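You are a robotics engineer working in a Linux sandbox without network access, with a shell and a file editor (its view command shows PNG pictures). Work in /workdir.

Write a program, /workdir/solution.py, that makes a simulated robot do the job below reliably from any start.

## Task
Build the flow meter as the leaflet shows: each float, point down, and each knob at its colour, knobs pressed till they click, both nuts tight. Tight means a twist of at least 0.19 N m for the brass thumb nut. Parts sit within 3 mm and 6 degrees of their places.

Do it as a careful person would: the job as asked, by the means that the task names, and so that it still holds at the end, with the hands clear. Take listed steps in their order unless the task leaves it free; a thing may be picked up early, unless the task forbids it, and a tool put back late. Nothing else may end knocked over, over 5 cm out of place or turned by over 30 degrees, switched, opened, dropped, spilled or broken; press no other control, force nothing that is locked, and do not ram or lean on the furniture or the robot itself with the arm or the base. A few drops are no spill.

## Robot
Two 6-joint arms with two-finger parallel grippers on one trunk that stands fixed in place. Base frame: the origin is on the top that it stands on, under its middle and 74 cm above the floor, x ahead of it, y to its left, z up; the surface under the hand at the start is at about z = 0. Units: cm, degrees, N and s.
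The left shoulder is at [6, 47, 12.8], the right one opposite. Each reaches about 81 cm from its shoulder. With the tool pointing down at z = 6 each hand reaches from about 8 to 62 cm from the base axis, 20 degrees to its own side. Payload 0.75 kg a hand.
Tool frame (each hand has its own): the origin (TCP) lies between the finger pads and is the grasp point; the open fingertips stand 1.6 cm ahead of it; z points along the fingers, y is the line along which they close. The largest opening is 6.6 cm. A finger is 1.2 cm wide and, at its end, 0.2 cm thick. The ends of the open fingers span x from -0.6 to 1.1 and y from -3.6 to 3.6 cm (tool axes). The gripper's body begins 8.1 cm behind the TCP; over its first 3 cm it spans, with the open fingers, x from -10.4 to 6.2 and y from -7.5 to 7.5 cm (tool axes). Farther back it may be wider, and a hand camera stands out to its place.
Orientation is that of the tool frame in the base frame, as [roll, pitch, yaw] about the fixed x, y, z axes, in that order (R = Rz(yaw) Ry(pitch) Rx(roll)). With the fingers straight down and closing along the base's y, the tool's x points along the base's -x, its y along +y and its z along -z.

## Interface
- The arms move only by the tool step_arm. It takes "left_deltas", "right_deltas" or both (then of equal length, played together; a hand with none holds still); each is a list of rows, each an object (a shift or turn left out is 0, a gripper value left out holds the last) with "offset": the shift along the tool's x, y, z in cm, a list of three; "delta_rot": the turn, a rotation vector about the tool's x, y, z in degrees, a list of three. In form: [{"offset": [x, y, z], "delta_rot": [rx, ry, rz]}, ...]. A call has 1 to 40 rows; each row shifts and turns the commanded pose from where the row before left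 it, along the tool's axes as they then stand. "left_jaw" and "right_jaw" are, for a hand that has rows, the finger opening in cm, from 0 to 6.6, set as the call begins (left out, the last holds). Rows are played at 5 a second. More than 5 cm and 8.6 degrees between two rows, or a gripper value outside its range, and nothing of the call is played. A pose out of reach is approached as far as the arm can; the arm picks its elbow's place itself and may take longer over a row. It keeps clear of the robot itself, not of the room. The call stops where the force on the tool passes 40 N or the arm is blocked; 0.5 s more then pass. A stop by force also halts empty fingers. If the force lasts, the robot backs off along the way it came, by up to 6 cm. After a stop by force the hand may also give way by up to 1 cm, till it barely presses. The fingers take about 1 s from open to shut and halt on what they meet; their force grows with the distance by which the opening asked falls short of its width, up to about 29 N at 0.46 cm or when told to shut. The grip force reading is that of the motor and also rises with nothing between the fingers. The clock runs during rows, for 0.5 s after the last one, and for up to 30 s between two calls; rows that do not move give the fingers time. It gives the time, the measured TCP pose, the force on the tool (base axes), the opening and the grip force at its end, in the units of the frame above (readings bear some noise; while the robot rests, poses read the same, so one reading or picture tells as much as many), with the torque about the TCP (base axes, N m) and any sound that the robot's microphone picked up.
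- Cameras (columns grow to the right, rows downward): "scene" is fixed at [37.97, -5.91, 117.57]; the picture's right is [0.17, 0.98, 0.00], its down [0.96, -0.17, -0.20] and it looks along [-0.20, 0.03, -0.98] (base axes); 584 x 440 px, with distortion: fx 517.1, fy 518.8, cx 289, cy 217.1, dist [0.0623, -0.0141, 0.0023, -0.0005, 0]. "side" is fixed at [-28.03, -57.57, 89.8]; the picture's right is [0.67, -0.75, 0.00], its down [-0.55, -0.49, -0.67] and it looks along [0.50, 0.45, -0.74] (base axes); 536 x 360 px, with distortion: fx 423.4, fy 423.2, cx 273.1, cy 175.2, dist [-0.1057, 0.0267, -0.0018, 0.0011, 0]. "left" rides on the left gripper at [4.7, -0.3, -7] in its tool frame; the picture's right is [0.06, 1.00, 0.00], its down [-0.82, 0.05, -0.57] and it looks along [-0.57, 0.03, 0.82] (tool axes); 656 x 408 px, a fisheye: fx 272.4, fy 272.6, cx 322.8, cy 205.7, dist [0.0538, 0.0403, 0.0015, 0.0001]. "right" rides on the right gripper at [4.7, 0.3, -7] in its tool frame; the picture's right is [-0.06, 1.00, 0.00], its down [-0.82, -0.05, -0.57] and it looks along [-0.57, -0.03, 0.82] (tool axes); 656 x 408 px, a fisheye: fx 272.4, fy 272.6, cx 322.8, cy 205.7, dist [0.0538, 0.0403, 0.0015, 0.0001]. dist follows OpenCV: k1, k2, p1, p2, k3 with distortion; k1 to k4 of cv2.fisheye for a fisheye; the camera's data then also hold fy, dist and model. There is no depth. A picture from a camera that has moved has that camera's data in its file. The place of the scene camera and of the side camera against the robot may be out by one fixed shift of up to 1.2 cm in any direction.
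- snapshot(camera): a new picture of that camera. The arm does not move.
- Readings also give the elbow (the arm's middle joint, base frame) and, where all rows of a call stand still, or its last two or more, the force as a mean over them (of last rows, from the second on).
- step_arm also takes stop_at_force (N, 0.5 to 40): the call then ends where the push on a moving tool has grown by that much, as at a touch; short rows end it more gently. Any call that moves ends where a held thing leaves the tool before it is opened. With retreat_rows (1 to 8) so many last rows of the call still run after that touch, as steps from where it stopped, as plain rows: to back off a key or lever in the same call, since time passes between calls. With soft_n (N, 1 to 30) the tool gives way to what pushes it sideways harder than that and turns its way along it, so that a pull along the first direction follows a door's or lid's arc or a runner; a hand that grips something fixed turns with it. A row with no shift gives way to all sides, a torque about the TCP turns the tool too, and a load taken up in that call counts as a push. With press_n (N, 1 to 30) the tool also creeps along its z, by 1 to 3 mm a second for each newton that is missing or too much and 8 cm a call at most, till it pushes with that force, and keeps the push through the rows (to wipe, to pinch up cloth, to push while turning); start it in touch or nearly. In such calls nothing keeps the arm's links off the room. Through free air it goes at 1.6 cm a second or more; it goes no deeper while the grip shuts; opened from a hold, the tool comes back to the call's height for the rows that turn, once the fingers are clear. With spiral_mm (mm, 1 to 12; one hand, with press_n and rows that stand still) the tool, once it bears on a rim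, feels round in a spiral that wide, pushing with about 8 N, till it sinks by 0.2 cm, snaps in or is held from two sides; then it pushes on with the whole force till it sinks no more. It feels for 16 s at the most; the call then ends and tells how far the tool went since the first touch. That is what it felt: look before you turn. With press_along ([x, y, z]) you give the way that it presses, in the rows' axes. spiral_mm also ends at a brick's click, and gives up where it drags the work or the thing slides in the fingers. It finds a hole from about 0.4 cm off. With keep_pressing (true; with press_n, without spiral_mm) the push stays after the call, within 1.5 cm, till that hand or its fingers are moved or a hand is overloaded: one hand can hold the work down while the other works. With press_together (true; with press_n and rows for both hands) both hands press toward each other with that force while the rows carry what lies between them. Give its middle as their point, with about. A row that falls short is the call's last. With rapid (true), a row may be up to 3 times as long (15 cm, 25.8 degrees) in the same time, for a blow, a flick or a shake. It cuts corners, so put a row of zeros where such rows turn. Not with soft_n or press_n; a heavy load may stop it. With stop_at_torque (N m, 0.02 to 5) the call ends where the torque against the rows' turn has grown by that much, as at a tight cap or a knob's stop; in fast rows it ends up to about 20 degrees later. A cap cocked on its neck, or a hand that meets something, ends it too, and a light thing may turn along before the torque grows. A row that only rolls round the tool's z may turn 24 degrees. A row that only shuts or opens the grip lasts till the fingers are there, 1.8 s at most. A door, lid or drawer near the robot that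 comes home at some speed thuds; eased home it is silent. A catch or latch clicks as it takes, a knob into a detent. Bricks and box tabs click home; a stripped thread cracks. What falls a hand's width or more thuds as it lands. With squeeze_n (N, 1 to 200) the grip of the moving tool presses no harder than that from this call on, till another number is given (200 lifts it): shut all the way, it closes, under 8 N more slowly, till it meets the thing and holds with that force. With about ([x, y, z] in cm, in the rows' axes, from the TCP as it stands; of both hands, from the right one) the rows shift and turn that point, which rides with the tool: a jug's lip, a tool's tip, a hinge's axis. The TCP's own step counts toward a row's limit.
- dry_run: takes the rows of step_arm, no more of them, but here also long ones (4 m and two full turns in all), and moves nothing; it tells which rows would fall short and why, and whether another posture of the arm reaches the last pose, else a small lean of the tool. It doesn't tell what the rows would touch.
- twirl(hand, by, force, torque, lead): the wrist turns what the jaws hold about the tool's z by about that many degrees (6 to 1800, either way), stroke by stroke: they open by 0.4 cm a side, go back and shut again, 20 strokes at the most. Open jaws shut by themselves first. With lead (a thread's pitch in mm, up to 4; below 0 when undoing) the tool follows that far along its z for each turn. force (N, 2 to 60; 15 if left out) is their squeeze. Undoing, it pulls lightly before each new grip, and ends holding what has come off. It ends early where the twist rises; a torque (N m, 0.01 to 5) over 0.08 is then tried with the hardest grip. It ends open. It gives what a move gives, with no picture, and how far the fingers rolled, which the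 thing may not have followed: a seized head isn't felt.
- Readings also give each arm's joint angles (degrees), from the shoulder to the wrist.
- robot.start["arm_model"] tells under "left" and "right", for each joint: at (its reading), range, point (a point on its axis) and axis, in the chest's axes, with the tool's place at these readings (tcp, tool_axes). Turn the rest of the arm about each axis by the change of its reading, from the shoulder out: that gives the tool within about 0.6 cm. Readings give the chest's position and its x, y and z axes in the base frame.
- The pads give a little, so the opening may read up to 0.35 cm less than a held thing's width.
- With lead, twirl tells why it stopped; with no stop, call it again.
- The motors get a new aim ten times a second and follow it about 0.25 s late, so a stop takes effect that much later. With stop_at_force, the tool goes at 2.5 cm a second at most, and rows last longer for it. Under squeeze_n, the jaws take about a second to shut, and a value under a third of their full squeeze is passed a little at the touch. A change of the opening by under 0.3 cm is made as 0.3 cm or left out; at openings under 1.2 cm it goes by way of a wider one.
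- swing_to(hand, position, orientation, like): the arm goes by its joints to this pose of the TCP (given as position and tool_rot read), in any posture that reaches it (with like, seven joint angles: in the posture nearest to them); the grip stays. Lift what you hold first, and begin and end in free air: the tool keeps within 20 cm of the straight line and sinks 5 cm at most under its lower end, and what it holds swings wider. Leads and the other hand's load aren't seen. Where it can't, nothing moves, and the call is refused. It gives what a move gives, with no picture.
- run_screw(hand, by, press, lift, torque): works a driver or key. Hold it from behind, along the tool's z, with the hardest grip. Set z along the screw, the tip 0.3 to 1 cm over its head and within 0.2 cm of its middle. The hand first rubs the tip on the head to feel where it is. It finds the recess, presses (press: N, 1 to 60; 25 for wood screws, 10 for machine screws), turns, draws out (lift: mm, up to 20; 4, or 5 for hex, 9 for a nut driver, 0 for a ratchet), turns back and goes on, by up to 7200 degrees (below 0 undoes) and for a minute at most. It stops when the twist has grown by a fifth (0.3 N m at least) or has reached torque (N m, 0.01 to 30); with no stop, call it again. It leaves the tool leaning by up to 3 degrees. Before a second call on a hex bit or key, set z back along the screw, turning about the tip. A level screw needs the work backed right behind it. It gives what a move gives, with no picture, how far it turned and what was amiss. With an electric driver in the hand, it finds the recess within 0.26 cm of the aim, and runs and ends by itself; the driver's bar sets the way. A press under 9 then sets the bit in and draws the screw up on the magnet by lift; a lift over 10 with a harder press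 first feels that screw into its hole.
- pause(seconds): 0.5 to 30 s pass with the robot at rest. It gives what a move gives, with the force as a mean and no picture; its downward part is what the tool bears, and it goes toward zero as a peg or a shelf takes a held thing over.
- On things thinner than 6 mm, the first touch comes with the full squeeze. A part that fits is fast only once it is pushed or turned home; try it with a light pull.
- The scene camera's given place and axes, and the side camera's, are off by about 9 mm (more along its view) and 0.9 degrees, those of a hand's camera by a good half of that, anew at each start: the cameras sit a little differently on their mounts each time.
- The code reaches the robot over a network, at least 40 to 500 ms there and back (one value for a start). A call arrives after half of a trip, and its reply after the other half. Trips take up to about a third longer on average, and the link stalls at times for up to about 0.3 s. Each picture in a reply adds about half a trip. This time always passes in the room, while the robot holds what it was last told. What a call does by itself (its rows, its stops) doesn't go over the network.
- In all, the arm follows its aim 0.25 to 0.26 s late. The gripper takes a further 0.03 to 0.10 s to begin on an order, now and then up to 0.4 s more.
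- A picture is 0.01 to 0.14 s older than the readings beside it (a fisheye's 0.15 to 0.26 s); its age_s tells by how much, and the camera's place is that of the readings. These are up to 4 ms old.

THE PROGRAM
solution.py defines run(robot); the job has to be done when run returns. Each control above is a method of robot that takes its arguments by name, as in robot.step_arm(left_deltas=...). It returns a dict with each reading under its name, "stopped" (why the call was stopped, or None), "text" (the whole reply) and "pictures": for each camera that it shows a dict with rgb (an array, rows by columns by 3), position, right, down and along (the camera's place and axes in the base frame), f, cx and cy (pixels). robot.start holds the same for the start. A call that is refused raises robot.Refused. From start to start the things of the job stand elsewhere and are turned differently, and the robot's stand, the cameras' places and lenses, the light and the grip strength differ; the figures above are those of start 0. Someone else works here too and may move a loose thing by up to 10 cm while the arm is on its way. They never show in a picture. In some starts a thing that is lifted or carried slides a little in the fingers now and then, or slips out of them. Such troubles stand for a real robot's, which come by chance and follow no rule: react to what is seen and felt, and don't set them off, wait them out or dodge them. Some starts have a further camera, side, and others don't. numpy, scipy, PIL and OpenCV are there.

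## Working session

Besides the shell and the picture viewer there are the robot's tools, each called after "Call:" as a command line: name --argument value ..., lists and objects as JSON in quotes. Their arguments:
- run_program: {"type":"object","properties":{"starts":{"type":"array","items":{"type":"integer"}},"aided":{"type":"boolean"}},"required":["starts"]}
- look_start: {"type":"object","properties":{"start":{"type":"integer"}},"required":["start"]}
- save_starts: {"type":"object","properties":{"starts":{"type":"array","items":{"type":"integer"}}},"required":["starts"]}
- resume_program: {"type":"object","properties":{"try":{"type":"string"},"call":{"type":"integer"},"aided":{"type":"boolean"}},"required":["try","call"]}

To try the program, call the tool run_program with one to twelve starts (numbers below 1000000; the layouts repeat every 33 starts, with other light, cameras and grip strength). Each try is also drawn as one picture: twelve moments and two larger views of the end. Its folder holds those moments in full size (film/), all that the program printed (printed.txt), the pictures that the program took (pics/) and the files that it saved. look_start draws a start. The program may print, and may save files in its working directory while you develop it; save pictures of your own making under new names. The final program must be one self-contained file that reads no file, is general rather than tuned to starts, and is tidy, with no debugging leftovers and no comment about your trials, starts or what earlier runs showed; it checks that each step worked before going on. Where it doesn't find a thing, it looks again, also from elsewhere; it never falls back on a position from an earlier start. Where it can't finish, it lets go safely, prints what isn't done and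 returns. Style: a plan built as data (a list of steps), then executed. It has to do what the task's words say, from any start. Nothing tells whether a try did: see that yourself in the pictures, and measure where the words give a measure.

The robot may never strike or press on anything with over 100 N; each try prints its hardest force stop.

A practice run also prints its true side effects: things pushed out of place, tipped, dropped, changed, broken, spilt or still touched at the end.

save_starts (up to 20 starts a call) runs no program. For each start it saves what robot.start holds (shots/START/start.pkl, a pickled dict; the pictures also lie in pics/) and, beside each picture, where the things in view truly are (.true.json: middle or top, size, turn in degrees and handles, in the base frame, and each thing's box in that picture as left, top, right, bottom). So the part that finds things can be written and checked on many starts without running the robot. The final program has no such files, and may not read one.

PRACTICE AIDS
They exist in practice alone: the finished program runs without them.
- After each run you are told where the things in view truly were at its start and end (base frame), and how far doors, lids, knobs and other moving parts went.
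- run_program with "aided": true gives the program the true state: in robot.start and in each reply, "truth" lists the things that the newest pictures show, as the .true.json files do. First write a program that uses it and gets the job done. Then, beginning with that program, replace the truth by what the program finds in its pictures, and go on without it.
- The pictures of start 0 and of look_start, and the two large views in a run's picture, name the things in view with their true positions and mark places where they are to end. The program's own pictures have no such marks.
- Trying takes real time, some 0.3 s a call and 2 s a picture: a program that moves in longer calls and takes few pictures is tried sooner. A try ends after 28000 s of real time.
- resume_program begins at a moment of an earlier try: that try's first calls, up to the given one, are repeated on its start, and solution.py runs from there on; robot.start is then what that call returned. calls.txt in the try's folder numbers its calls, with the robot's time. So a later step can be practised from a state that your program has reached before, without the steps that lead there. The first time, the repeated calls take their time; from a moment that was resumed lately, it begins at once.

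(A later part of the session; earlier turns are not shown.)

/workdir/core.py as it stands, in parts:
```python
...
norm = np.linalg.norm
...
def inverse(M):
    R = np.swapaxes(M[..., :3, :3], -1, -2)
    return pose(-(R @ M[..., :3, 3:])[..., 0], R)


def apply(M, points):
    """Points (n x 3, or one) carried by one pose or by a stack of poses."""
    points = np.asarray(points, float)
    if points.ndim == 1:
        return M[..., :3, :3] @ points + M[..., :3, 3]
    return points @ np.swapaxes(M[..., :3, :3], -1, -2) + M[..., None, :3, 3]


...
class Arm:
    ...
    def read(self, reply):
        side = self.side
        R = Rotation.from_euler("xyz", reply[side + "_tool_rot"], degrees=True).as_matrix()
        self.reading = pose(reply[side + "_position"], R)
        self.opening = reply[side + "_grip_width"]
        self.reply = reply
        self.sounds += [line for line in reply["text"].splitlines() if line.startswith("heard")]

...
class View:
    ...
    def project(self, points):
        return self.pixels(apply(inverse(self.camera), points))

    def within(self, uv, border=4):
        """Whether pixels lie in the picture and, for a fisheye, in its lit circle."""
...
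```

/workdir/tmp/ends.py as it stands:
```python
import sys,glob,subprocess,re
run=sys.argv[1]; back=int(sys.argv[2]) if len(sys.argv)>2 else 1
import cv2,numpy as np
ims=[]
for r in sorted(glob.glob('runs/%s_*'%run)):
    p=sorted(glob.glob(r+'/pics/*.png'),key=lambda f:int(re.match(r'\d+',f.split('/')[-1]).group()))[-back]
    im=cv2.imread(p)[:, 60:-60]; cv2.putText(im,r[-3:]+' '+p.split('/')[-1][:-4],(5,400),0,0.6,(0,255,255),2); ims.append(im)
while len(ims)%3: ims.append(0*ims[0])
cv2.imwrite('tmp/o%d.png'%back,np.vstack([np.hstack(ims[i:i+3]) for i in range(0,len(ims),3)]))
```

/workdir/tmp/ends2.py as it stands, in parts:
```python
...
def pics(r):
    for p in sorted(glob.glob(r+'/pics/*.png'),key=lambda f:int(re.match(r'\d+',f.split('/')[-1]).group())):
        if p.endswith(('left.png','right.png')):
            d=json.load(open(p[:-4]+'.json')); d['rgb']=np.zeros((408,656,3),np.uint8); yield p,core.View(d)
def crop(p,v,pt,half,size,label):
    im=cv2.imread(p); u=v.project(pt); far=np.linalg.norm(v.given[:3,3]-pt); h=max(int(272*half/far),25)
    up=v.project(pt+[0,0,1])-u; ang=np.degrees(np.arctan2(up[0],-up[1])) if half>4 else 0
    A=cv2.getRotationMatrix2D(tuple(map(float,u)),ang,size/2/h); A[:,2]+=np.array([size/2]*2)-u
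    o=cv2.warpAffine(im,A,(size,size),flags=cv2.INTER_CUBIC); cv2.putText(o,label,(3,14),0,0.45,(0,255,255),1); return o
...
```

```bash
cd /workdir; cat tmp/ends2.py tmp/ends3.py; python3 tmp/ends2.py 046 nuts; python3 tmp/ends3.py 046 400 406 409 411
```

```text
import sys,glob,re,json,cv2,numpy as np
sys.path.insert(0,'/workdir')
import core
POS={(32,0):[0,3,4,14,17,22,28,30],(32,10):[1,2,7,9,11,12,15,18,19,21,24,25,31,32],(32,5):[5,26],(32,-5):[6],(22,0):[8],(27,15):[10],(27,5):[13],(27,10):[16],(22,5):[20],(32,-10):[23],(27,0):[27],(32,15):[29]}
M={k:p for p,ks in POS.items() for k in ks}
def pics(r):
    for p in sorted(glob.glob(r+'/pics/*.png'),key=lambda f:int(re.match(r'\d+',f.split('/')[-1]).group())):
        if p.endswith(('left.png','right.png')):
            d=json.load(open(p[:-4]+'.json')); d['rgb']=np.zeros((408,656,3),np.uint8); yield p,core.View(d)
def crop(p,v,pt,half,size,label):
    im=cv2.imread(p); u=v.project(pt); far=np.linalg.norm(v.given[:3,3]-pt); h=max(int(272*half/far),25)
    up=v.project(pt+[0,0,1])-u; ang=np.degrees(np.arctan2(up[0],-up[1])) if half>4 else 0
    A=cv2.getRotationMatrix2D(tuple(map(float,u)),ang,size/2/h); A[:,2]+=np.array([size/2]*2)-u
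    o=cv2.warpAffine(im,A,(size,size),flags=cv2.INTER_CUBIC); cv2.putText(o,label,(3,14),0,0.45,(0,255,255),1); return o
mode=sys.argv[2]; ims=[]
for r in sorted(glob.glob('runs/%s_*'%sys.argv[1])):
    k=int(r.split('start')[1])
    if sys.argv[3:] and str(k) not in sys.argv[3:]: continue
    m=np.array([*M[k%33],0.]); L=list(pics(r))
    if mode=='front':
        pt=m+[0,0,4.5]; c=[]
        for i,(p,v) in enumerate(L):
            d=v.given[:3,3]-pt; loc=core.apply(core.inverse(v.given),pt); u=v.project(pt)
            if d[0]<-0.45*np.linalg.norm(d) and loc[2]>0 and 90<u[0]<560 and 25<u[1]<215 and np.linalg.norm(d)<40: c.append((p,v))
        for p,v in c[-3:]: ims.append(crop(p,v,pt,9,380,'%d %s/%s'%(k,p.split('/')[-1][:-4],L[-1][0].split('/')[-1][:4])))
    else:
        for y in (8.6,-8.6):
            pt=m+[0,y,14.2]; c=[(p,v) for p,v in L if np.linalg.norm(v.given[:3,3]-pt)<16 and np.linalg.norm(core.apply(v.given,[0,0,0])[:2]-pt[:2])<7 and v.given[2,2]<-0.7]
            p,v=c[-1]; ims.append(crop(p,v,pt,3,200,'%d %s'%(k,p.split('/')[-1][:-4])))
n=3 if mode=='front' else 6
while len(ims)%n: ims.append(0*ims[0])
cv2.imwrite('tmp/o_%s.png'%mode,np.vstack([np.hstack(ims[i:i+n]) for i in range(0,len(ims),n)]))
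import sys,re
src=open('tmp/ends2.py').read().split("mode=sys.argv")[0]; exec(src)
ims=[]
for k in map(int,sys.argv[2:]):
    r='runs/%s_start%d'%(sys.argv[1],k); m=np.array([*M[k%33],0.]); L=list(pics(r)); pt=m+[0,0,4]
    c=[(p,v) for p,v in L if np.linalg.norm(v.given[:3,3]-pt)<26 and v.within(v.project(pt),20) and v.given[2,3]>17]
    n=len(c)
    for p,v in [c[int(f*n)] for f in (0.45,0.52,0.58,0.64)]: ims.append(crop(p,v,pt,8,380,'%d %s'%(k,p.split('/')[-1][:-4])))
cv2.imwrite('tmp/o.png',np.vstack([np.hstack(ims[i:i+4]) for i in range(0,len(ims),4)]))
```

View /workdir/tmp/o_nuts.png

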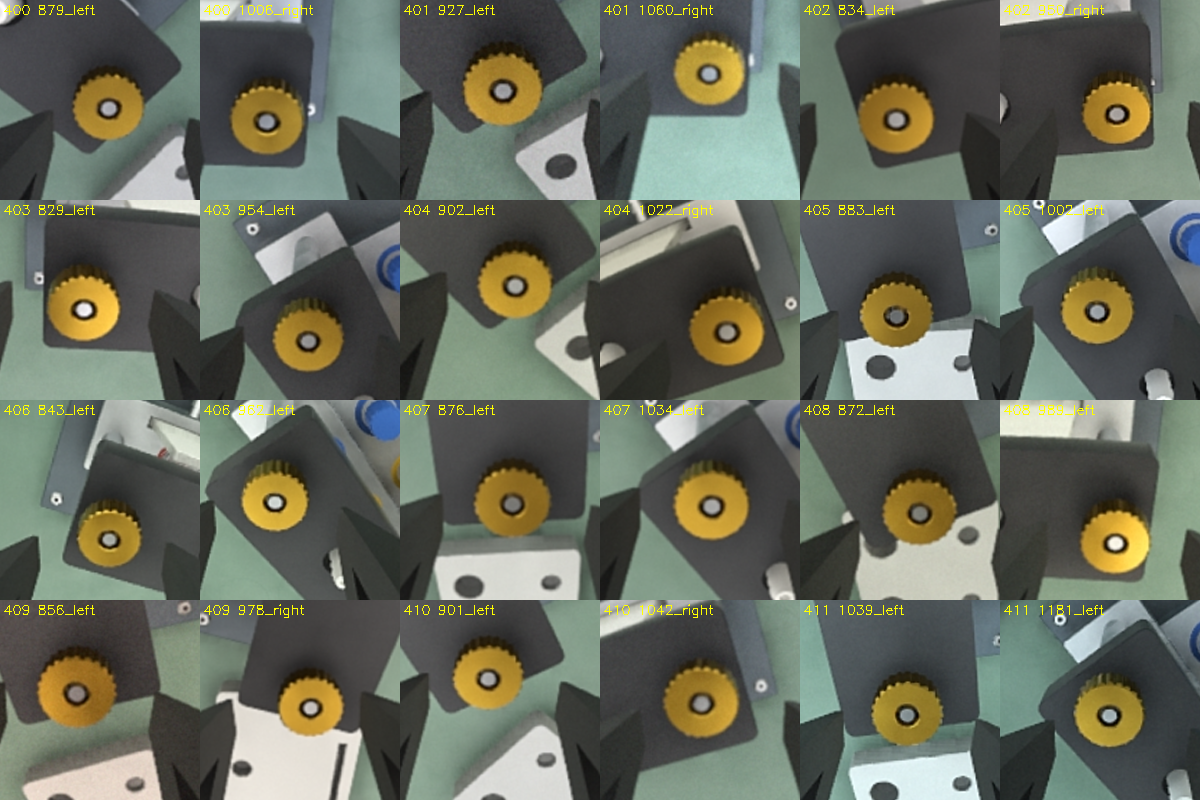

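View /workdir/tmp/o.png

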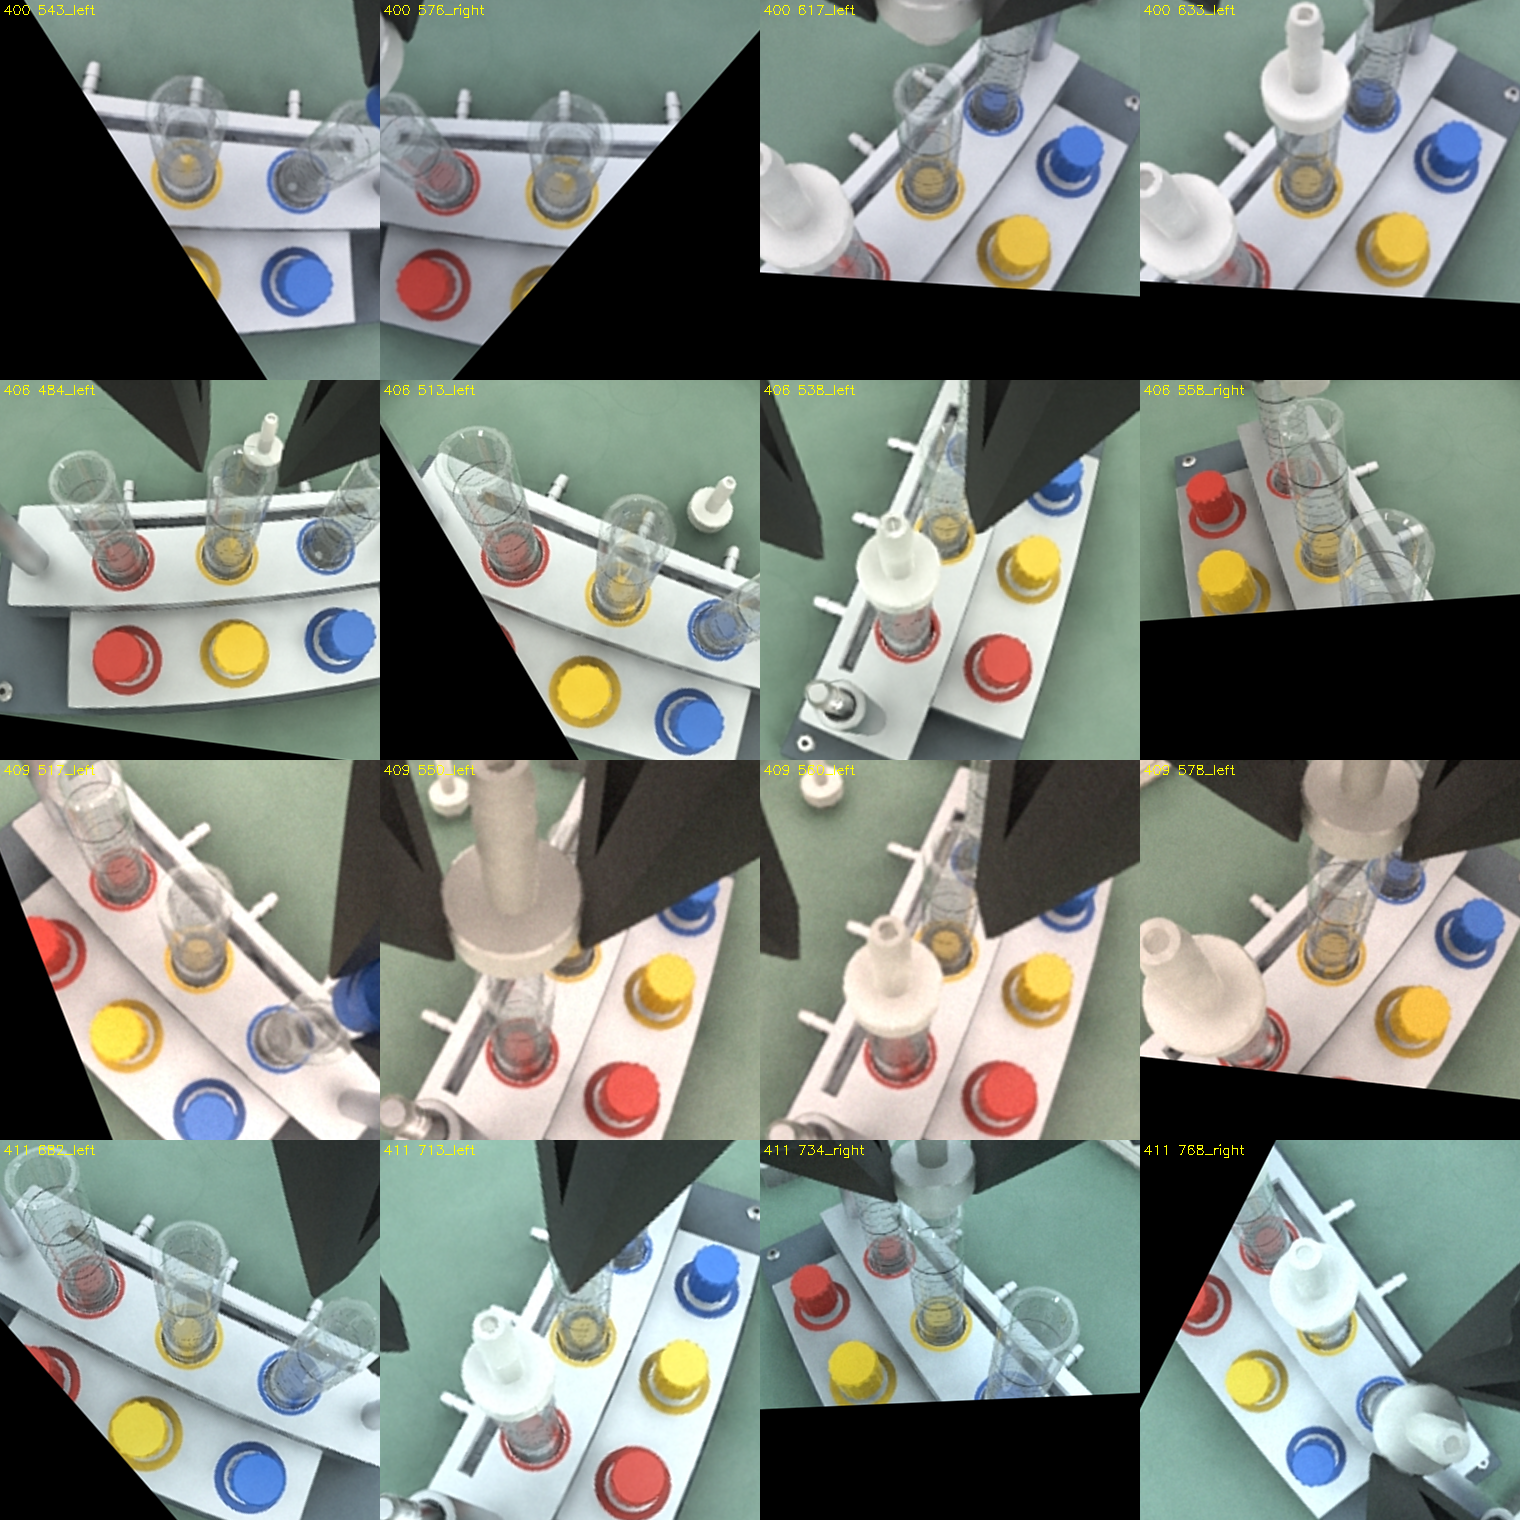

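```bash
cd /workdir && python3 - <<'E'
import sys,re
sys.argv=['x']; src=open('tmp/ends2.py').read().split("mode=sys.argv")[0]; exec(src)
L=list(pics('runs/046_start400')); pt=np.array([32,8.6,9.])
c=[(p,v) for p,v in L if 12<np.linalg.norm(v.given[:3,3]-pt)<34 and v.within(v.project(pt),60) and v.project(pt)[1]<200 and core.apply(core.inverse(v.given),pt)[2]>0]
n=len(c); ims=[crop(p,v,pt,8,330,'400 '+p.split('/')[-1][:-4]) for p,v in [c[int(f*n)] for f in (.5,.7,.85,.99)]]
cv2.imwrite('tmp/o.png',np.hstack(ims))
E
python3 tmp/ends.py 046 1
```

```text
(no output)
```

View /workdir/tmp/o.png

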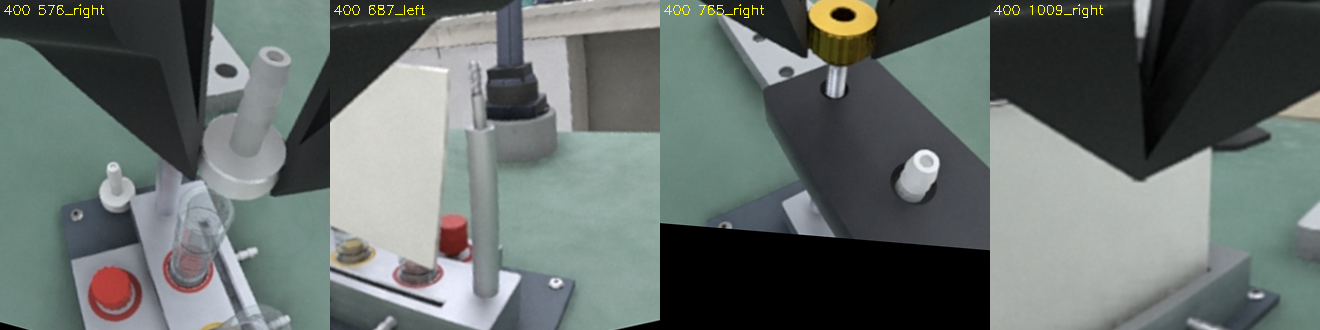

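View /workdir/tmp/o1.png

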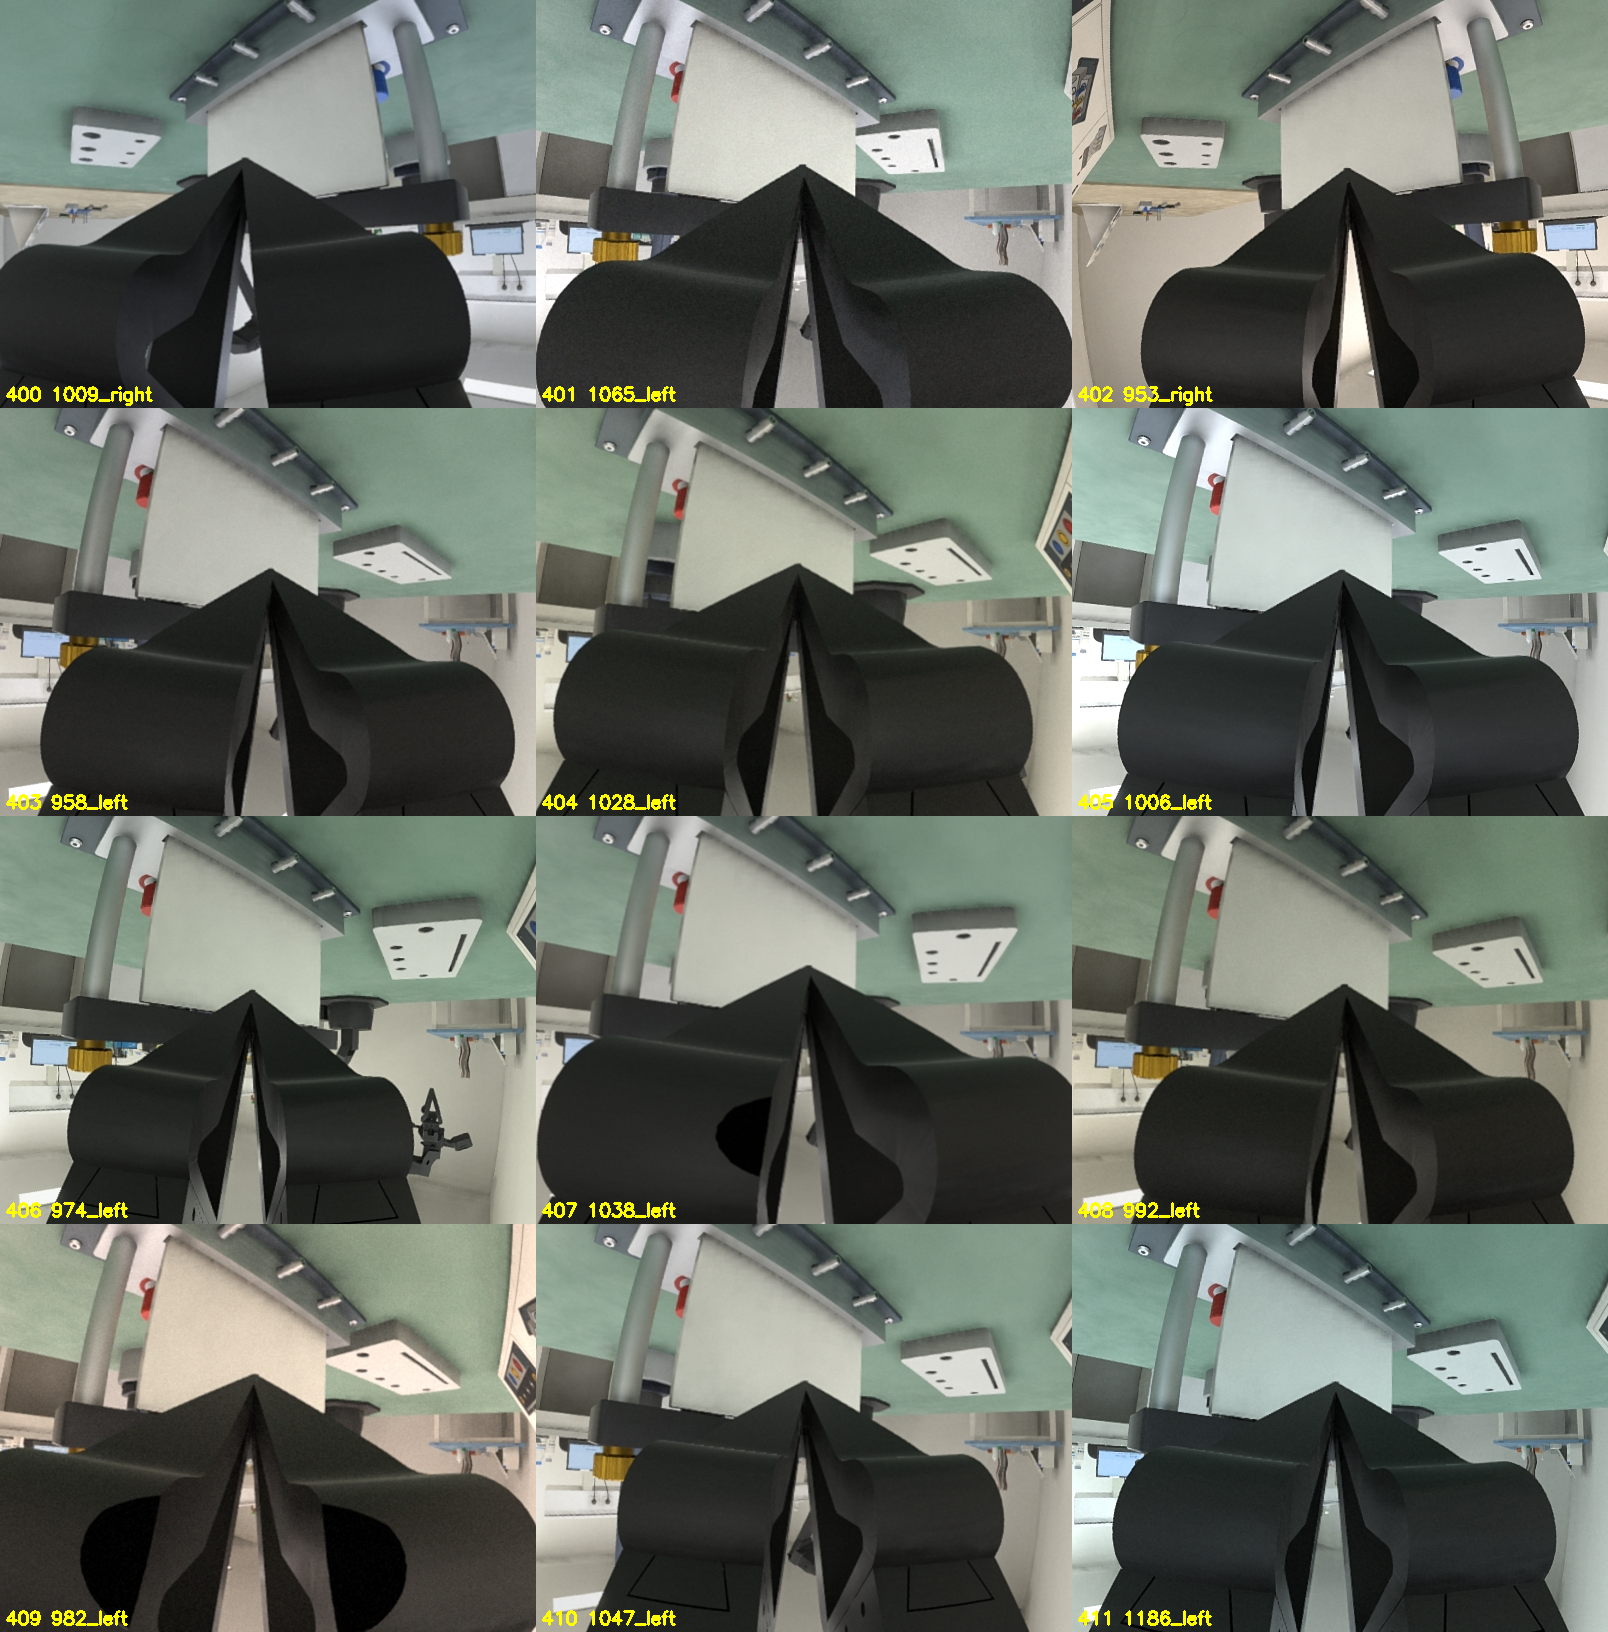

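```bash
cd /workdir; cmp solution.py tmp/final_v2.py
```

```text
(no output)
```

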